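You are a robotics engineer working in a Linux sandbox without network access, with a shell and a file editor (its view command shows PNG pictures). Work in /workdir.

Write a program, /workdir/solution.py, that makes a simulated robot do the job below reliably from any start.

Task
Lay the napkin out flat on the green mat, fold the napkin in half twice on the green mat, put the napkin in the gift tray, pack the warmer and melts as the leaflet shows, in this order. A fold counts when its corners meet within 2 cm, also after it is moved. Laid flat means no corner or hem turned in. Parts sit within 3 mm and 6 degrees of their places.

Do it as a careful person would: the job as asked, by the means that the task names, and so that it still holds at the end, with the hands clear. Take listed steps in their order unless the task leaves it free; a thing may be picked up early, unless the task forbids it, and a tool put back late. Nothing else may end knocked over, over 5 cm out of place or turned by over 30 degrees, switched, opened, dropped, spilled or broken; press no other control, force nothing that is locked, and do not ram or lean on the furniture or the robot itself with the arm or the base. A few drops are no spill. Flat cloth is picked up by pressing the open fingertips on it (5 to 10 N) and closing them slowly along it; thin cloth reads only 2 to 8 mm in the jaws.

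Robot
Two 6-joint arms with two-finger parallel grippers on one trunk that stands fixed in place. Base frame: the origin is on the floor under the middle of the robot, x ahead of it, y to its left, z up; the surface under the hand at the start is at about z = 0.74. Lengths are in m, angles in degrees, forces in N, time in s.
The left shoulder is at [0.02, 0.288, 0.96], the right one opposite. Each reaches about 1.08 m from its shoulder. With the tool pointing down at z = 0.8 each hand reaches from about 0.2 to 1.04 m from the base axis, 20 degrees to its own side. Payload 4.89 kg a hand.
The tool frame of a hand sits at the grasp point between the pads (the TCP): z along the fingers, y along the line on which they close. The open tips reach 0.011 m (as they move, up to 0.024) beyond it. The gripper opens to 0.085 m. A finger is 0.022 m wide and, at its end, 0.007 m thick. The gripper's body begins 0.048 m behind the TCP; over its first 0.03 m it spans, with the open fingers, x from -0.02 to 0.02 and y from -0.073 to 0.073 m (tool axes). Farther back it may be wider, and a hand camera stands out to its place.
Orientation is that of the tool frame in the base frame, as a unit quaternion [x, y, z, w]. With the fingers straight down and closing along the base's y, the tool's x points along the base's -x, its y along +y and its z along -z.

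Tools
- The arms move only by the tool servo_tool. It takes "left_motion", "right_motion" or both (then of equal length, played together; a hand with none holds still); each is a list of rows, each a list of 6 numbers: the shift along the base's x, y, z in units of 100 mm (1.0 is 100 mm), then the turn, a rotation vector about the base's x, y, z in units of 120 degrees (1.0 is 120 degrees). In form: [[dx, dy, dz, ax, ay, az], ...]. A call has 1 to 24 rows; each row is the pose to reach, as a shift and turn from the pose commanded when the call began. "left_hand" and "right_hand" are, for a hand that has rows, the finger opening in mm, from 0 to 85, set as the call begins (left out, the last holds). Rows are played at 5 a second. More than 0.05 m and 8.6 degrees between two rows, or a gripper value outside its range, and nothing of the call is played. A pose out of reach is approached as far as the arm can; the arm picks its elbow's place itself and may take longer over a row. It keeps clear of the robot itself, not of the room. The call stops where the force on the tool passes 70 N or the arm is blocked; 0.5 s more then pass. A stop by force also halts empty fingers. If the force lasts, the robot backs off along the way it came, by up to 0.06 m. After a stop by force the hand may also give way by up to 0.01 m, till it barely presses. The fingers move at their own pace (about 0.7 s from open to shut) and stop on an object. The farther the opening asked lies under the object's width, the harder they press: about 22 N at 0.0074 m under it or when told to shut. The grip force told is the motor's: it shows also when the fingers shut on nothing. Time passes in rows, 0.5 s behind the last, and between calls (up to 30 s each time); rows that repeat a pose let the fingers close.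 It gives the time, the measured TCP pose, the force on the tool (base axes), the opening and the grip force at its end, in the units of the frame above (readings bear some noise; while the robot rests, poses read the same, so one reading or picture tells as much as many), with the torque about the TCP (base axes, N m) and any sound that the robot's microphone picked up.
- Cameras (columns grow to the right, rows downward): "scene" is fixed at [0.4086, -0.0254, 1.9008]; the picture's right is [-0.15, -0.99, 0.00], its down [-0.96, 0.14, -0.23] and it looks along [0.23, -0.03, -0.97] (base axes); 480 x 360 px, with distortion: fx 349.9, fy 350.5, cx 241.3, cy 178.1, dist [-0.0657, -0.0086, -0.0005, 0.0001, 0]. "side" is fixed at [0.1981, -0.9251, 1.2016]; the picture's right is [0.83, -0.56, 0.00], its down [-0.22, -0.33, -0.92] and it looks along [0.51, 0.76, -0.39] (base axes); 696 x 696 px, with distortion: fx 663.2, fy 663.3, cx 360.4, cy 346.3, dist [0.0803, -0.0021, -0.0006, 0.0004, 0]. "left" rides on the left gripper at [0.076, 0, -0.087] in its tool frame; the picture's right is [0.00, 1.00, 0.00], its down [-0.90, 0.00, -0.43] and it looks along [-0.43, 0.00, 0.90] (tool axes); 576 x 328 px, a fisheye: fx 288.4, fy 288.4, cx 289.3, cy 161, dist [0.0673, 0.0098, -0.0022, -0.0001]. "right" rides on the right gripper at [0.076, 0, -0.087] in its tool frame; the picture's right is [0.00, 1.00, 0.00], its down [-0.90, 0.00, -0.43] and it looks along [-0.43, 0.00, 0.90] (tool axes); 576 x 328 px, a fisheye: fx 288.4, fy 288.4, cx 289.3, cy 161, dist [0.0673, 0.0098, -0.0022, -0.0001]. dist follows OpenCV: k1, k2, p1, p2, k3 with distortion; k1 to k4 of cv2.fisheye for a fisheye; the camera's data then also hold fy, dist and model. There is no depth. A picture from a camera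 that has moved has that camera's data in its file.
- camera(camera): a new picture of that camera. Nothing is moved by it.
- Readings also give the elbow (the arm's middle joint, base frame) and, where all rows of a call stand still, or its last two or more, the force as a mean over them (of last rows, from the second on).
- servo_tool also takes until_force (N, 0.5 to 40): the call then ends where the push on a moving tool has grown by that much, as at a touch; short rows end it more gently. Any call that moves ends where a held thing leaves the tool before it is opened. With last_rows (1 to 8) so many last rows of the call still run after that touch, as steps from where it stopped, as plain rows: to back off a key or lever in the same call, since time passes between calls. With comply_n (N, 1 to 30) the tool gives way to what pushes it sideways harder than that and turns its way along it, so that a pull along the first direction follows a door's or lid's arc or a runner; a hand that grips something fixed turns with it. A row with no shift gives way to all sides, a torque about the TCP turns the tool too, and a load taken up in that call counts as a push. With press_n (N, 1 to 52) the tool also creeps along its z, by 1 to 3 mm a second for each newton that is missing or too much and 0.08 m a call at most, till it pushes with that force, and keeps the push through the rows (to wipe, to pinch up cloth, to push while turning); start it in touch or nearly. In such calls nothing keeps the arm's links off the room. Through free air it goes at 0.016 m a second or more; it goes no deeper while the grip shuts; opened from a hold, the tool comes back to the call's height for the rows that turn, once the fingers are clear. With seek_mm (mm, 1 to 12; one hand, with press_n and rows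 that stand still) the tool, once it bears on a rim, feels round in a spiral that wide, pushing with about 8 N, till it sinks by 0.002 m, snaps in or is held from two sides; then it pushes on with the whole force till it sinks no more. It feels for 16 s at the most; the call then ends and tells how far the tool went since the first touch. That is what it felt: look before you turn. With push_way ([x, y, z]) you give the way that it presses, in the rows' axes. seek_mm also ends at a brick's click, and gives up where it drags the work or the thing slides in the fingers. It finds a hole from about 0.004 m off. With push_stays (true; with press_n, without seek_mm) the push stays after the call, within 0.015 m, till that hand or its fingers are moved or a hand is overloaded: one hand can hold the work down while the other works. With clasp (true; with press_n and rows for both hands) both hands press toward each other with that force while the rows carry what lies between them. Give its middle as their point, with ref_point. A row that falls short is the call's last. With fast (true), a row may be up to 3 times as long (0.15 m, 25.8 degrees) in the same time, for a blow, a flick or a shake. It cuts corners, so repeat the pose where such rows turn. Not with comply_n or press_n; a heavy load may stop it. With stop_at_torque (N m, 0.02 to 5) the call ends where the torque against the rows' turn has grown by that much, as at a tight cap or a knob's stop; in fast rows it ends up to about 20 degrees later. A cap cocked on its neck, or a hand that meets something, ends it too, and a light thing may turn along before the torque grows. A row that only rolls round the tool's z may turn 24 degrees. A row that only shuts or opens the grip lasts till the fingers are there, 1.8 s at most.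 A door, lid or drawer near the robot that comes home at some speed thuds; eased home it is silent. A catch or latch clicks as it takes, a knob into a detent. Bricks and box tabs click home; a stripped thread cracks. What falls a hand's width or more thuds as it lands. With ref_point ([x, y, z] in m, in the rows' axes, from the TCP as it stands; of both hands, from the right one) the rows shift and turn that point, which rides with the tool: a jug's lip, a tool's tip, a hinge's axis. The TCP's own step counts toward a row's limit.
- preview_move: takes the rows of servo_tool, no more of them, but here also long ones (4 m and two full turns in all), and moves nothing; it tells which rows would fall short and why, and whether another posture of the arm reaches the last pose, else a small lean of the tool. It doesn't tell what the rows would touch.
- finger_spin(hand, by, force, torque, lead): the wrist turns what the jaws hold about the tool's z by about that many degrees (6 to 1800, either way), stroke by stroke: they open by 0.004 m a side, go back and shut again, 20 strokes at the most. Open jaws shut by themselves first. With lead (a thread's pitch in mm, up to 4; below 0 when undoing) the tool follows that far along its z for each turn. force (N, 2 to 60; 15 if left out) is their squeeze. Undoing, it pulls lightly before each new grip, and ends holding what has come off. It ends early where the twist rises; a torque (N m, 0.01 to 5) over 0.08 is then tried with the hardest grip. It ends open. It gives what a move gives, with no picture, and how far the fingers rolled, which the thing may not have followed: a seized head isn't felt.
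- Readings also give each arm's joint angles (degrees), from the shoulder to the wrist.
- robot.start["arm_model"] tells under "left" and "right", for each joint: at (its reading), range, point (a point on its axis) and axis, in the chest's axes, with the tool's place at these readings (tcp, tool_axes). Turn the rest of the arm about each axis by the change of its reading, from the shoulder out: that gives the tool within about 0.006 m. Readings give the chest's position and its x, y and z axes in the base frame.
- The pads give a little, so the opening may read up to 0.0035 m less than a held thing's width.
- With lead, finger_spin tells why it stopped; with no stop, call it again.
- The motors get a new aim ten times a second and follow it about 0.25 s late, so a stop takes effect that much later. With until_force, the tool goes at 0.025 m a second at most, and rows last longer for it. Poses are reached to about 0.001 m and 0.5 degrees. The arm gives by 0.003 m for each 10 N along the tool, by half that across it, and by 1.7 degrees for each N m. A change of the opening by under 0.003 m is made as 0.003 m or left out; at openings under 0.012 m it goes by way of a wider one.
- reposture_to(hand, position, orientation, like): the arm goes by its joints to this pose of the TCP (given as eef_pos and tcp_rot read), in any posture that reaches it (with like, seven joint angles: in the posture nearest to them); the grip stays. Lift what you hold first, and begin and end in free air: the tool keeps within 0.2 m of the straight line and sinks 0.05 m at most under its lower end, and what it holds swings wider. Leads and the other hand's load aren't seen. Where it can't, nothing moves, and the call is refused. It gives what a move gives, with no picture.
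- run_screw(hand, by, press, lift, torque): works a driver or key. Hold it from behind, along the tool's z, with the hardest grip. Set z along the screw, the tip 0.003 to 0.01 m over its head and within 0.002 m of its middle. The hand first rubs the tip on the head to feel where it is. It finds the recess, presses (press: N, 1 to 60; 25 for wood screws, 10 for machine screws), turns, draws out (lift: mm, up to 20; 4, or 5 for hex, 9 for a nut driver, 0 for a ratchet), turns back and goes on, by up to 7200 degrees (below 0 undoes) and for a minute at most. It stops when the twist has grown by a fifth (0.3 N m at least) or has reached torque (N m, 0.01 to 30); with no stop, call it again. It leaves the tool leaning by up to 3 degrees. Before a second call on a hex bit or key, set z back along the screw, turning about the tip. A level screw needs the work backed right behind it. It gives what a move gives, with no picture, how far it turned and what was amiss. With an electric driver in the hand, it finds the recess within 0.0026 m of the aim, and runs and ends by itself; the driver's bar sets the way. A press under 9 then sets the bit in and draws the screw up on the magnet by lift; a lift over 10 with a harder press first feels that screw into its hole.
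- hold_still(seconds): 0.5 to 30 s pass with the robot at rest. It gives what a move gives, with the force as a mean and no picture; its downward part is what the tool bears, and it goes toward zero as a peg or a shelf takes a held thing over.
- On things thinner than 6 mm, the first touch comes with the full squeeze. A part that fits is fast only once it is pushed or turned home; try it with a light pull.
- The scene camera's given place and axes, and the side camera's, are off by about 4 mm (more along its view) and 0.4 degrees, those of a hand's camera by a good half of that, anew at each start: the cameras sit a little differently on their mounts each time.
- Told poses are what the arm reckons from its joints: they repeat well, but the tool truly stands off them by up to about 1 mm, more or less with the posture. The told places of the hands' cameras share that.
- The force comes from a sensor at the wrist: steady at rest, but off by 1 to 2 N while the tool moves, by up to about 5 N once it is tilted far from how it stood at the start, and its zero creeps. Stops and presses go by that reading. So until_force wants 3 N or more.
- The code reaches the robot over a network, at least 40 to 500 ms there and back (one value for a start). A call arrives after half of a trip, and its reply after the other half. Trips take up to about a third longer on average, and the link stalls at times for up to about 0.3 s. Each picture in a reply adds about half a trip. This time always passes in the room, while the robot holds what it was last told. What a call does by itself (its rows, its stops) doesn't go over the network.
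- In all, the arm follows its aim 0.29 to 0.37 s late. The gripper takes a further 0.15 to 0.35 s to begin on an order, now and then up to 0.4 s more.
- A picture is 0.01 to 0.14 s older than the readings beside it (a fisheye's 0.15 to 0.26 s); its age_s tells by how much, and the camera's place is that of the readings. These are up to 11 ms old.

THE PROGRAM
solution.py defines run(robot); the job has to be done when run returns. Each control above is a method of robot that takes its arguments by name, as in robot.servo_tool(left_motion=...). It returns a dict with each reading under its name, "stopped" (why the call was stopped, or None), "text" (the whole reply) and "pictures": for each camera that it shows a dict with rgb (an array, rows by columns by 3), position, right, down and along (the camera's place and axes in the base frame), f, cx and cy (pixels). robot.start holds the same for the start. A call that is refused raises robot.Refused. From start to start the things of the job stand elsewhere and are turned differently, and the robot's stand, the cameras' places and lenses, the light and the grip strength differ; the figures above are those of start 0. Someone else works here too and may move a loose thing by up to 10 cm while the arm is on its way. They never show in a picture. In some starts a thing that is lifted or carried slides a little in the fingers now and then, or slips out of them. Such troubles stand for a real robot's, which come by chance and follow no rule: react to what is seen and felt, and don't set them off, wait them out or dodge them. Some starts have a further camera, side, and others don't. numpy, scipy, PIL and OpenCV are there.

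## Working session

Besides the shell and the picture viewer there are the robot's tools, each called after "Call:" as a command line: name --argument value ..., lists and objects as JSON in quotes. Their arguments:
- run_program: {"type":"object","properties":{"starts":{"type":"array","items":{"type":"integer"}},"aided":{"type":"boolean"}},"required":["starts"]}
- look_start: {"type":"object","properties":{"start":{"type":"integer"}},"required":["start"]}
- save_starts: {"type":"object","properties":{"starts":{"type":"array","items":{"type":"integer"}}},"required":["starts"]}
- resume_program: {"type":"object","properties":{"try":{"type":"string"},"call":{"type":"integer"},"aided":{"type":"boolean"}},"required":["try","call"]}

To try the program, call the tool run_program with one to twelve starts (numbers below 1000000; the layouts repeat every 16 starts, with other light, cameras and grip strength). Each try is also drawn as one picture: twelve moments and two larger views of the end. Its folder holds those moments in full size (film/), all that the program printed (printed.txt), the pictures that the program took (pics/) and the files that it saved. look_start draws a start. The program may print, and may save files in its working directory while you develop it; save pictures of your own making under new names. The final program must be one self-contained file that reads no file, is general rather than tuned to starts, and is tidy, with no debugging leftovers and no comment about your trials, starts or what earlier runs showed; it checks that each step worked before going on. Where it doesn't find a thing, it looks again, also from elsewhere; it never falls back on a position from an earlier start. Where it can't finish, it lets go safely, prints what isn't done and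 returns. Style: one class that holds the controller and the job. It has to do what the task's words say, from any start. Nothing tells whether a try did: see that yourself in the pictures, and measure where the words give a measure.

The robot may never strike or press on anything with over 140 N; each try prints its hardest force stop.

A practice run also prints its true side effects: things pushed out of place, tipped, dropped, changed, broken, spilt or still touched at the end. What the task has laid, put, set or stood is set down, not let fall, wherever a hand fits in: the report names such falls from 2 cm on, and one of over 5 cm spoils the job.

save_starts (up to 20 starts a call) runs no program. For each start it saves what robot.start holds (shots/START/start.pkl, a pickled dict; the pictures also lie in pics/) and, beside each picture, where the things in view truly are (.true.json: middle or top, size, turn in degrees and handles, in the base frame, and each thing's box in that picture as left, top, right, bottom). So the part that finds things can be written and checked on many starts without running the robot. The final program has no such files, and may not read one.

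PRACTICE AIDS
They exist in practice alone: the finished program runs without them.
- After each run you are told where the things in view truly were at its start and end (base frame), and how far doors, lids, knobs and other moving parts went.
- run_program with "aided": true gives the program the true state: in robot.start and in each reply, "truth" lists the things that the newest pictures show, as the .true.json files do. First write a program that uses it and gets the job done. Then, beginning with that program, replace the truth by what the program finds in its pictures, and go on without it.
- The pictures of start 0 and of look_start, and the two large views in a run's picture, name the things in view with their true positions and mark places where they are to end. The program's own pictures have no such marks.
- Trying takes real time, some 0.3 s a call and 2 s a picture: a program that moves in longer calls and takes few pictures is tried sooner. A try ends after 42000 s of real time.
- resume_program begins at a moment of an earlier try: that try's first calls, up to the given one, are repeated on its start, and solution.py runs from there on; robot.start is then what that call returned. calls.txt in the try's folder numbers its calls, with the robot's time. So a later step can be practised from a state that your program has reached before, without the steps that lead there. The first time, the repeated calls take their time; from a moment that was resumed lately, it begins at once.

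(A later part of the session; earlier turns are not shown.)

```bash
cd /workdir && ls && ls src && wc -l src/*
```

```text
crop.py
ds.py
fake.py
geo.py
lg.sh
lib.py
mk.sh
mont.py
old
pick.py
pics
runs
shots
show.py
sidecrop.py
solution.py
src
start0
strip.py
t1.py
t2.py
t3.py
t4.py
tail_notes.py
tipcrop.py
tips1.py
v
a_head.py
b_motion.py
c_cloth_vision.py
d_cloth.py
run1.py
run2.py
run3.py
run4.py
run5.py
x_common.py
z_dev.py
   86 src/a_head.py
  128 src/b_motion.py
  104 src/c_cloth_vision.py
  376 src/d_cloth.py
    5 src/run1.py
   28 src/run2.py
   13 src/run3.py
   19 src/run4.py
   27 src/run5.py
   23 src/x_common.py
   38 src/z_dev.py
  847 total
```

View /workdir/v/a.png

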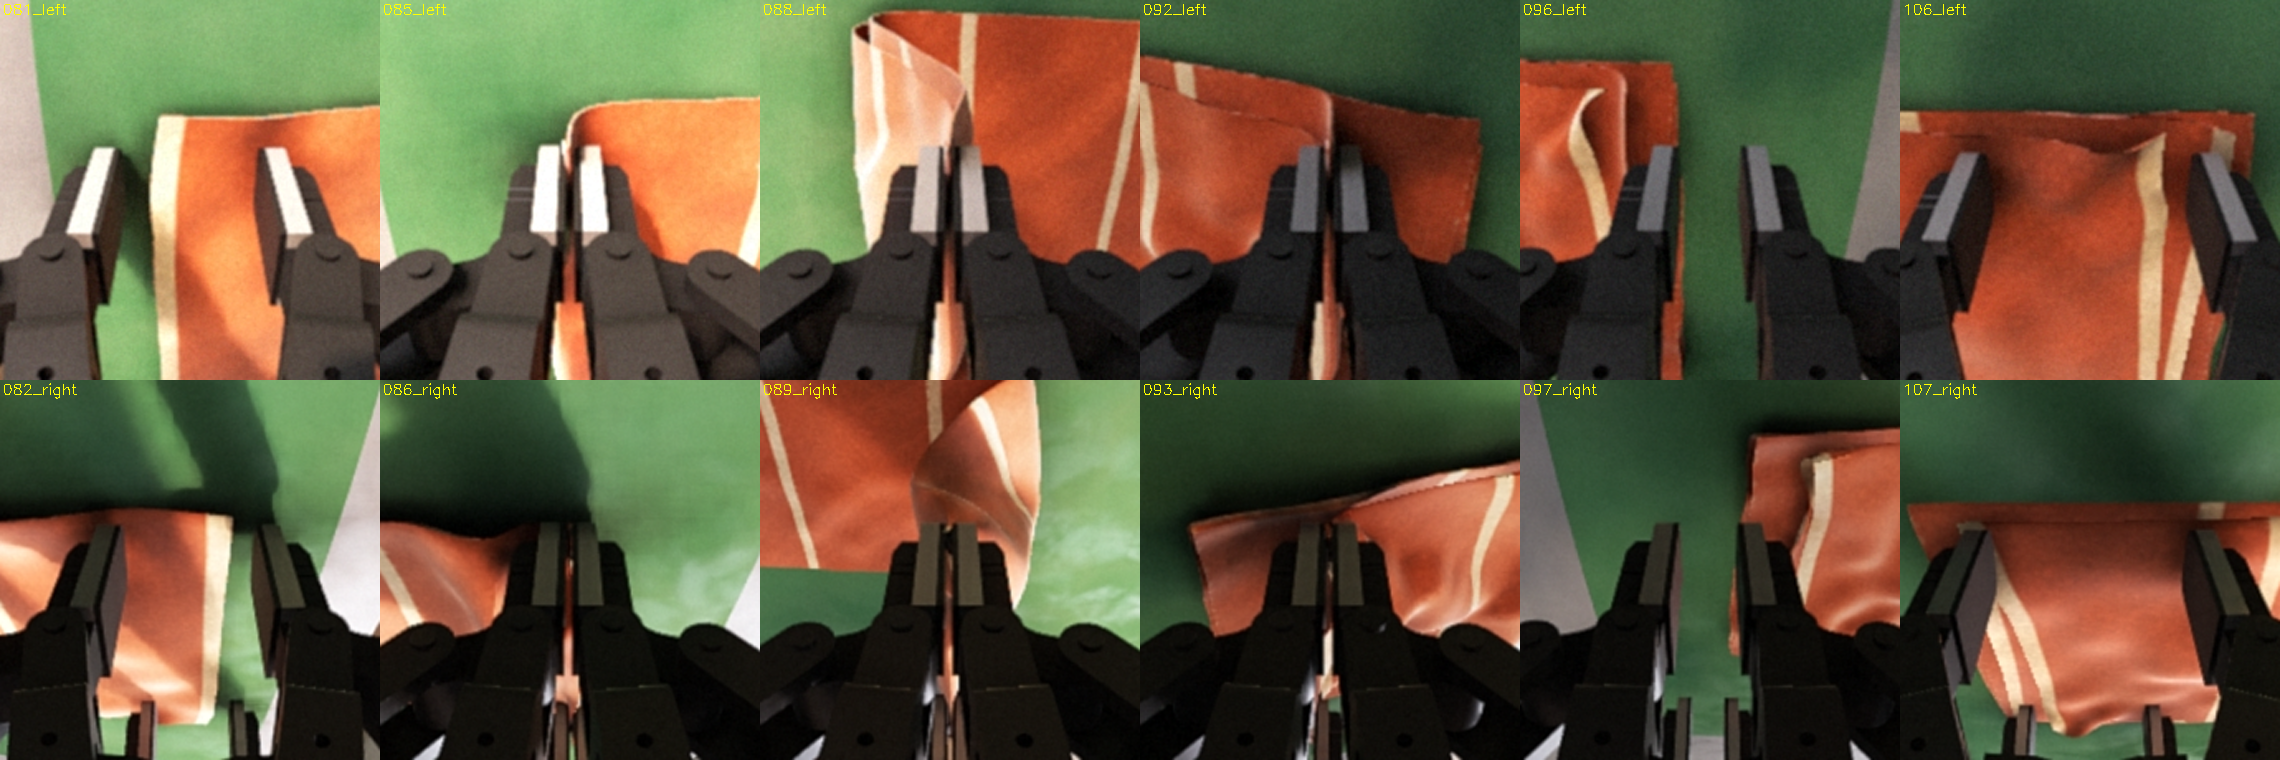

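```bash
cd /workdir && cat src/a_head.py src/b_motion.py src/c_cloth_vision.py
```

```text
"""Spread, fold and pack a napkin, then pack a melt warmer and its wax melts into a gift tray."""
import cv2
import numpy as np
from scipy import ndimage, optimize
from scipy.spatial.transform import Rotation

HANDS = ("left", "right")
TABLE = 0.74
SHOULDER_Z = 0.96
ARM_AXIS = {"left": np.array([0.06, 0.42]), "right": np.array([0.06, -0.42])}
WRIST_TURN = 168.0     # how far a hand turns either way from the plane of its arm
TIP = 0.023            # how far nearly shut fingertips reach beyond the TCP
MAT = 0.44
NAPKIN = 0.335
CELL = 0.0015          # metres per pixel in top views of the mat


def unit(degrees):
    return np.array([np.cos(np.radians(degrees)), np.sin(np.radians(degrees))])


def heading(v):
    return float(np.degrees(np.arctan2(v[1], v[0])))


def wrap(degrees, period=360.0):
    return (degrees + period / 2) % period - period / 2


def norm(v):
    return np.linalg.norm(v, axis=-1)


def disc(radius):
    size = 2 * int(round(radius)) + 1
    return cv2.getStructuringElement(cv2.MORPH_ELLIPSE, (size, size))


def project(pic, points):
    """Pixels at which a picture shows points of the base frame."""
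    d = np.asarray(points, float) - pic["position"]
    x, y, z = d @ pic["right"], d @ pic["down"], d @ pic["along"]
    k = pic.get("dist", np.zeros(5))
    if pic.get("model") == "fisheye":
        r = np.maximum(np.hypot(x, y), 1e-9)
        t = np.arctan2(r, z)
        s = t * np.polyval([k[3], k[2], k[1], k[0], 1.0], t * t) / r
        u, v = x * s, y * s
    else:
        a, b = x / np.maximum(z, 1e-3), y / np.maximum(z, 1e-3)
        r2 = np.minimum(a * a + b * b, 1.5)
        s = np.polyval([k[4], k[1], k[0], 1.0], r2)
        u = a * s + 2 * k[2] * a * b + k[3] * (r2 + 2 * a * a)
        v = b * s + k[2] * (r2 + 2 * b * b) + 2 * k[3] * a * b
    return np.stack([u * pic["f"] + pic["cx"], v * pic.get("fy", pic["f"]) + pic["cy"]], -1)


def grid(centre, half_x, half_y, cell):
    """The x and y of every pixel of a top view; rows run along x, columns along y."""
    xs = centre[0] + np.arange(-round(half_x / cell), round(half_x / cell) + 1) * cell
    ys = centre[1] + np.arange(-round(half_y / cell), round(half_y / cell) + 1) * cell
    return np.stack(np.meshgrid(xs, ys, indexing="ij"), -1)


def top_view(pic, xy, z):
    """The picture's colours on the level z, and which of them the camera really sees."""
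    uv = project(pic, np.concatenate([xy, np.full(xy.shape[:-1] + (1,), z)], -1)).astype(np.float32)
    seen = cv2.remap(pic["free"], uv[..., 0], uv[..., 1], cv2.INTER_LINEAR) == 255
    rgb = cv2.remap(np.ascontiguousarray(pic["rgb"]), uv[..., 0], uv[..., 1], cv2.INTER_LINEAR)
    return rgb.astype(np.float32), seen


def tints(rgb):
    """Red over green and green over blue, as logarithms: they hardly change with shade."""
    logs = np.log(rgb + 8.0)
    return logs[..., 0] - logs[..., 1], logs[..., 1] - logs[..., 2]


def largest(mask, weight=None):
    labels, count = ndimage.label(mask)
    if not count:
        return np.zeros(mask.shape, bool)
    sizes = ndimage.sum(mask if weight is None else weight, labels, np.arange(1, count + 1))
    return labels == 1 + np.argmax(sizes)


class GiftPacker:
    """The controller and the job.

    A pose is [x, y, z, yaw, lean x, lean y]. Yaw is the heading of the hand: its camera trails
    and its jaws close across it. Lean is the level way in which the fingers point, in degrees.
    """

    def __init__(self, robot):
        self.robot = robot
        self.now = robot.start
        self.mat = None
        self.twist = {}

    # ------------------------------------------------------------------ motion

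    @staticmethod
    def attitude(pose):
        lean = Rotation.from_rotvec([pose[5], -pose[4], 0.0], degrees=True)
        return lean * Rotation.from_euler("yz", [180.0, pose[3]], degrees=True)

    @staticmethod
    def facing(hand, xy):
        """The heading of the arm's plane when the hand is over xy."""
        out = xy - ARM_AXIS[hand]
        offset = np.degrees(np.arcsin(min(0.134 / norm(out), 1.0)))
        return heading(out) + (offset if hand == "left" else -offset)

    def pose(self, hand):
        place, turn = np.array(self.now[hand + "_eef_pos"]), Rotation.from_quat(self.now[hand + "_tcp_rot"])
        along = turn.apply([0.0, 0.0, 1.0])
        lean = along[:2] / max(norm(along[:2]), 1e-9) * np.degrees(np.arccos(np.clip(-along[2], -1, 1)))
        upright = Rotation.from_rotvec([-lean[1], lean[0], 0.0], degrees=True) * turn
        facing = self.facing(hand, place[:2])
        return np.array([*place, facing + wrap(heading(upright.apply([-1.0, 0.0, 0.0])) - facing), *lean])

    def width(self, hand):
        return self.now[hand + "_width"]

    def reaches(self, hand, pose):
        along = self.attitude(pose).apply([0.0, 0.0, 1.0])
        wrist = np.asarray(pose[:3]) - 0.242 * along
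        out = wrist[:2] - ARM_AXIS[hand]
        pitch = np.arctan2(along[:2] @ out / norm(out), -along[2])
        radius = np.sqrt(max(out @ out - 0.134 ** 2, 0.0))
        return np.hypot(radius - 0.1 * np.cos(pitch), wrist[2] - 0.1 * np.sin(pitch) - SHOULDER_Z) < 0.802

    def placed(self, xy, z, yaw, lean, ahead=0.0):
        """The pose that puts the point `ahead` of the TCP at xy and z."""
        pose = np.array([*xy, z, yaw, *lean])
        pose[:3] -= self.attitude(pose).apply([0.0, 0.0, ahead])
        return pose

    def aim(self, hand, xy, z, yaw=0.0, lean=(0.0, 0.0), ahead=0.0):
        """Like placed, but where the arm would fall short the hand leans outward as needed."""
        facing, out = self.facing(hand, xy), unit(heading(xy - ARM_AXIS[hand]))
        yaw = np.clip(yaw, facing - WRIST_TURN, facing + WRIST_TURN)
        for more in range(0, 62, 2):
            pose = self.placed(xy, z, yaw, np.asarray(lean) + more * out, ahead)
            if self.reaches(hand, pose):
                break
        return pose

    def raised(self, hand, z):
        pose = self.pose(hand)
        return self.aim(hand, pose[:2], max(z, pose[2]), pose[3], pose[4:])

    def call(self, name, **arguments):
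        self.now = getattr(self.robot, name)(**arguments)
        return self.now["stopped"]

    def go(self, paths, speed=0.24, grip=None, **options):
        """Take the hands through lists of poses together. Returns why the move stopped, or None."""
        paths = {hand: [self.pose(hand), *np.atleast_2d(path)] for hand, path in paths.items()}
        count = max(len(path) for path in paths.values())
        paths = {hand: np.array(path + path[-1:] * (count - len(path))) for hand, path in paths.items()}
        spans = np.full(count - 1, 1e-3)
        for path in paths.values():
            turns = Rotation.concatenate([self.attitude(pose) for pose in path])
            steps = np.diff(path, axis=0)
            angles = np.maximum(np.degrees((turns[1:] * turns[:-1].inv()).magnitude()), norm(steps[:, 3:]))
            spans = np.maximum(spans, np.maximum(norm(steps[:, :3]) / speed, angles / 40.0))
        knots = np.concatenate([[0.0], np.cumsum(spans)])
        pace = np.ones(int(np.ceil(knots[-1] / 0.2)) + (knots[-1] > 0.3))
        pace[[0, -1]] = 0.5
        times = np.cumsum(pace) / pace.sum() * knots[-1]
        poses = {hand: np.array([np.interp(times, knots, column) for column in path.T]).T
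                 for hand, path in paths.items()}
        origin = {hand: path[0] for hand, path in paths.items()}
        for part in np.array_split(np.arange(len(times)), -(-len(times) // 24)):
            arguments = dict(options)
            for hand in paths:
                back = self.attitude(origin[hand]).inv()
                arguments[hand + "_motion"] = [
                    [*((pose[:3] - origin[hand][:3]) * 10).tolist(),
                     *((self.attitude(pose) * back).as_rotvec(degrees=True) / 120).tolist()]
                    for pose in poses[hand][part]]
                if grip and hand in grip:
                    arguments[hand + "_hand"] = float(grip[hand])
                origin[hand] = poses[hand][part[-1]]
            if self.call("servo_tool", **arguments):
                return self.now["stopped"]
        return None

    def stay(self, hands, rows=1, grip=None, **options):
        """Rows that stand still: to open, shut or press."""
        for hand in hands:
            options[hand + "_motion"] = [[0.0] * 6] * rows
            if grip is not None:
                options[hand + "_hand"] = float(grip)
        return self.call("servo_tool", **options)

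    def look(self, camera):
        return self.unmasked(camera, self.robot.camera(camera=camera)["pictures"][camera])

    def unmasked(self, camera, pic):
        """The picture with "free" added: the pixels that the camera's own fingers do not cover."""
        free = np.full(pic["rgb"].shape[:2], 255, np.uint8)
        if camera in HANDS:
            pose, half = self.pose(camera), self.width(camera) / 2
            tip = 0.027 - 0.014 * (half / 0.0425) ** 3
            for side in (-1, 1):
                for x, ys, zs in ((0.013, (-0.003, 0.011), (-0.03, tip)), (0.018, (0.0, 0.018), (-0.04, tip - 0.022)),
                                  (0.022, (-0.006, 0.034), (-0.06, tip - 0.036))):
                    box = [(sx * x, side * (half + y), z) for sx in (-1, 1) for y in ys for z in zs]
                    pixels = project(pic, pose[:3] + self.attitude(pose).apply(box))
                    cv2.fillConvexPoly(free, cv2.convexHull(pixels.astype(np.int32)), 0)
        return dict(pic, free=free)

    # ------------------------------------------------------------------ seeing the mat and the napkin

    @staticmethod
    def find_mat(pics):
        """The middle of the green square, from pictures that may each show only part of it."""
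        cell = 0.004
        xy = grid((0.7, 0.1), 0.55, 0.7, cell)
        votes = np.zeros(xy.shape[:2], np.float32)
        for pic in pics:
            rgb, seen = top_view(pic, xy, TABLE)
            red, yellow = tints(cv2.GaussianBlur(rgb, (0, 0), 1.0))
            green = seen & (red < -0.1) & (yellow > 0.22)
            votes += cv2.morphologyEx(green.astype(np.uint8), cv2.MORPH_OPEN, disc(2))
        side = int(round(MAT / cell)) | 1
        inside = cv2.boxFilter(np.minimum(votes, 1.0), -1, (side, side), borderType=cv2.BORDER_CONSTANT)
        if inside.max() < 0.3:
            return None
        return xy[inside > inside.max() - 0.002].mean(0)

    def see_cloth(self, pic):
        """The napkin as seen from above: its mask, its area and its outline."""
        xy = grid(self.mat + (0.07, 0.08), 0.30, 0.31, CELL)
        rgb, seen = top_view(pic, xy, TABLE + 0.003)
        rgb = cv2.GaussianBlur(rgb, (0, 0), 0.8)
        red, yellow = tints(rgb)
        on_mat = seen & (np.abs(xy - self.mat).max(-1) < MAT / 2 - 0.007)
        green = on_mat & (red < -0.08)
        if green.sum() < 500:
            return None
        mat_red, mat_light = np.median(red[green]), np.median(rgb[..., 1][green])
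        strong = seen & (red > 0.4) & (red > 0.75 * yellow) & (rgb[..., 0] > 0.3 * mat_light)
        pale = on_mat & (red > 0.2 * mat_red) & ((rgb[..., 0] > 0.95 * mat_light) | (red > 0.25))
        strong = cv2.morphologyEx(strong.astype(np.uint8), cv2.MORPH_CLOSE, disc(5)) > 0
        mask = cv2.morphologyEx((strong | pale).astype(np.uint8), cv2.MORPH_OPEN, disc(1)) > 0
        labels, count = ndimage.label(mask)
        sizes = ndimage.sum(strong & on_mat, labels, np.arange(count + 1)) * CELL ** 2
        mask = ndimage.binary_fill_holes(mask & (sizes > 0.0003)[labels])
        rim = mask & ~ndimage.binary_erosion(mask) & ndimage.binary_erosion(seen, iterations=3)
        if rim.sum() < 20:
            return None
        return {"xy": xy, "rgb": rgb, "mask": mask, "area": mask.sum() * CELL ** 2, "outline": xy[rim]}

    @staticmethod
    def inward_at(cloth, point, radius=0.045):
        """The way from a point of the outline into the napkin, and how much of a disc there it fills."""
        near = cloth["xy"][cloth["mask"]] - point
        near = near[norm(near) < radius]
        if not len(near):
            return 0.0, 0.0
        return heading(near.mean(0)), len(near) * CELL ** 2 / (np.pi * radius ** 2)

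    @staticmethod
    def edges_round(outline, tip, inward, nearest, farthest):
        """The angle between the two edges at some distance from a tip, and the point where they would meet."""
        ring = outline[(norm(outline - tip) > nearest) & (norm(outline - tip) < farthest)]
        across = (ring - tip) @ unit(inward + 90)
        edges = []
        for points in (ring[across > 0], ring[across <= 0]):
            if len(points) < 8:
                return 0.0, tip
            middle = points.mean(0)
            way = np.linalg.svd(points - middle, full_matrices=False)[2][0]
            edges.append((middle, way * np.sign(way @ (middle - tip))))
        (first, one), (second, other) = edges
        angle = abs(wrap(heading(one) - heading(other)))
        if not 30 < angle < 150:
            return angle, tip
        return angle, first + one * np.linalg.solve(np.column_stack([one, -other]), second - first)[0]

    def corner_near(self, cloth, place, inward, within):
        """The tip of the outline near a place, and how far it is from being a plain square corner."""
        outline = cloth["outline"]
        near = outline[norm(outline - place) < within]
        if len(near) < 8:
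            return None
        tip = near[np.argmin(near @ unit(inward))]
        angle = self.edges_round(outline, tip, inward, 0.008, 0.04)[0]
        wide, apex = self.edges_round(outline, tip, inward, 0.04, 0.11)
        cut = (tip - apex) @ unit(inward)
        flaw = max((angle - 90) / 24, (90 - angle) / 42, abs(wide - 90) / 16, cut / 0.011, norm(tip - apex) / 0.018)
        return {"tip": tip, "inward": inward, "angle": angle, "wide": wide, "gap": cut, "flaw": flaw, "clean": flaw < 1}

    def corners(self, cloth):
        """The four corners of a napkin that lies roughly square, counterclockwise from the near left one."""
        turn = wrap(cv2.minAreaRect(cloth["outline"].astype(np.float32) * 1000)[2], 90)
        return [self.corner_near(cloth, self.mat, inward, 1.0) for inward in turn - 45 + 90 * np.arange(4)]

    def measure(self, cloth):
        """The lengths of the four sides, and how far the outline strays from them."""
        tips = np.array([corner["tip"] for corner in self.corners(cloth)])
        sides = np.roll(tips, -1, 0) - tips
        inside = np.min([(cloth["outline"] - tip) @ unit(heading(side) + 90) for tip, side in zip(tips, sides)], 0)
        return norm(sides), np.abs(inside).max()

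    def is_flat(self, cloth):
        corners, (sides, stray) = self.corners(cloth), self.measure(cloth)
        return (all(corner["clean"] and np.abs(corner["tip"] - self.mat).max() < MAT / 2 for corner in corners)
                and sides.min() > NAPKIN - 0.027 and stray < 0.017 and cloth["area"] > 0.91 * NAPKIN ** 2)

    def is_folded(self, cloth, times):
        sides, stray = self.measure(cloth)
        wanted = NAPKIN / 2 * np.array([1, 2, 1, 2] if times == 1 else [1, 1, 1, 1])
        return np.abs(sides - wanted).max() < 0.03 and stray < 0.025
```

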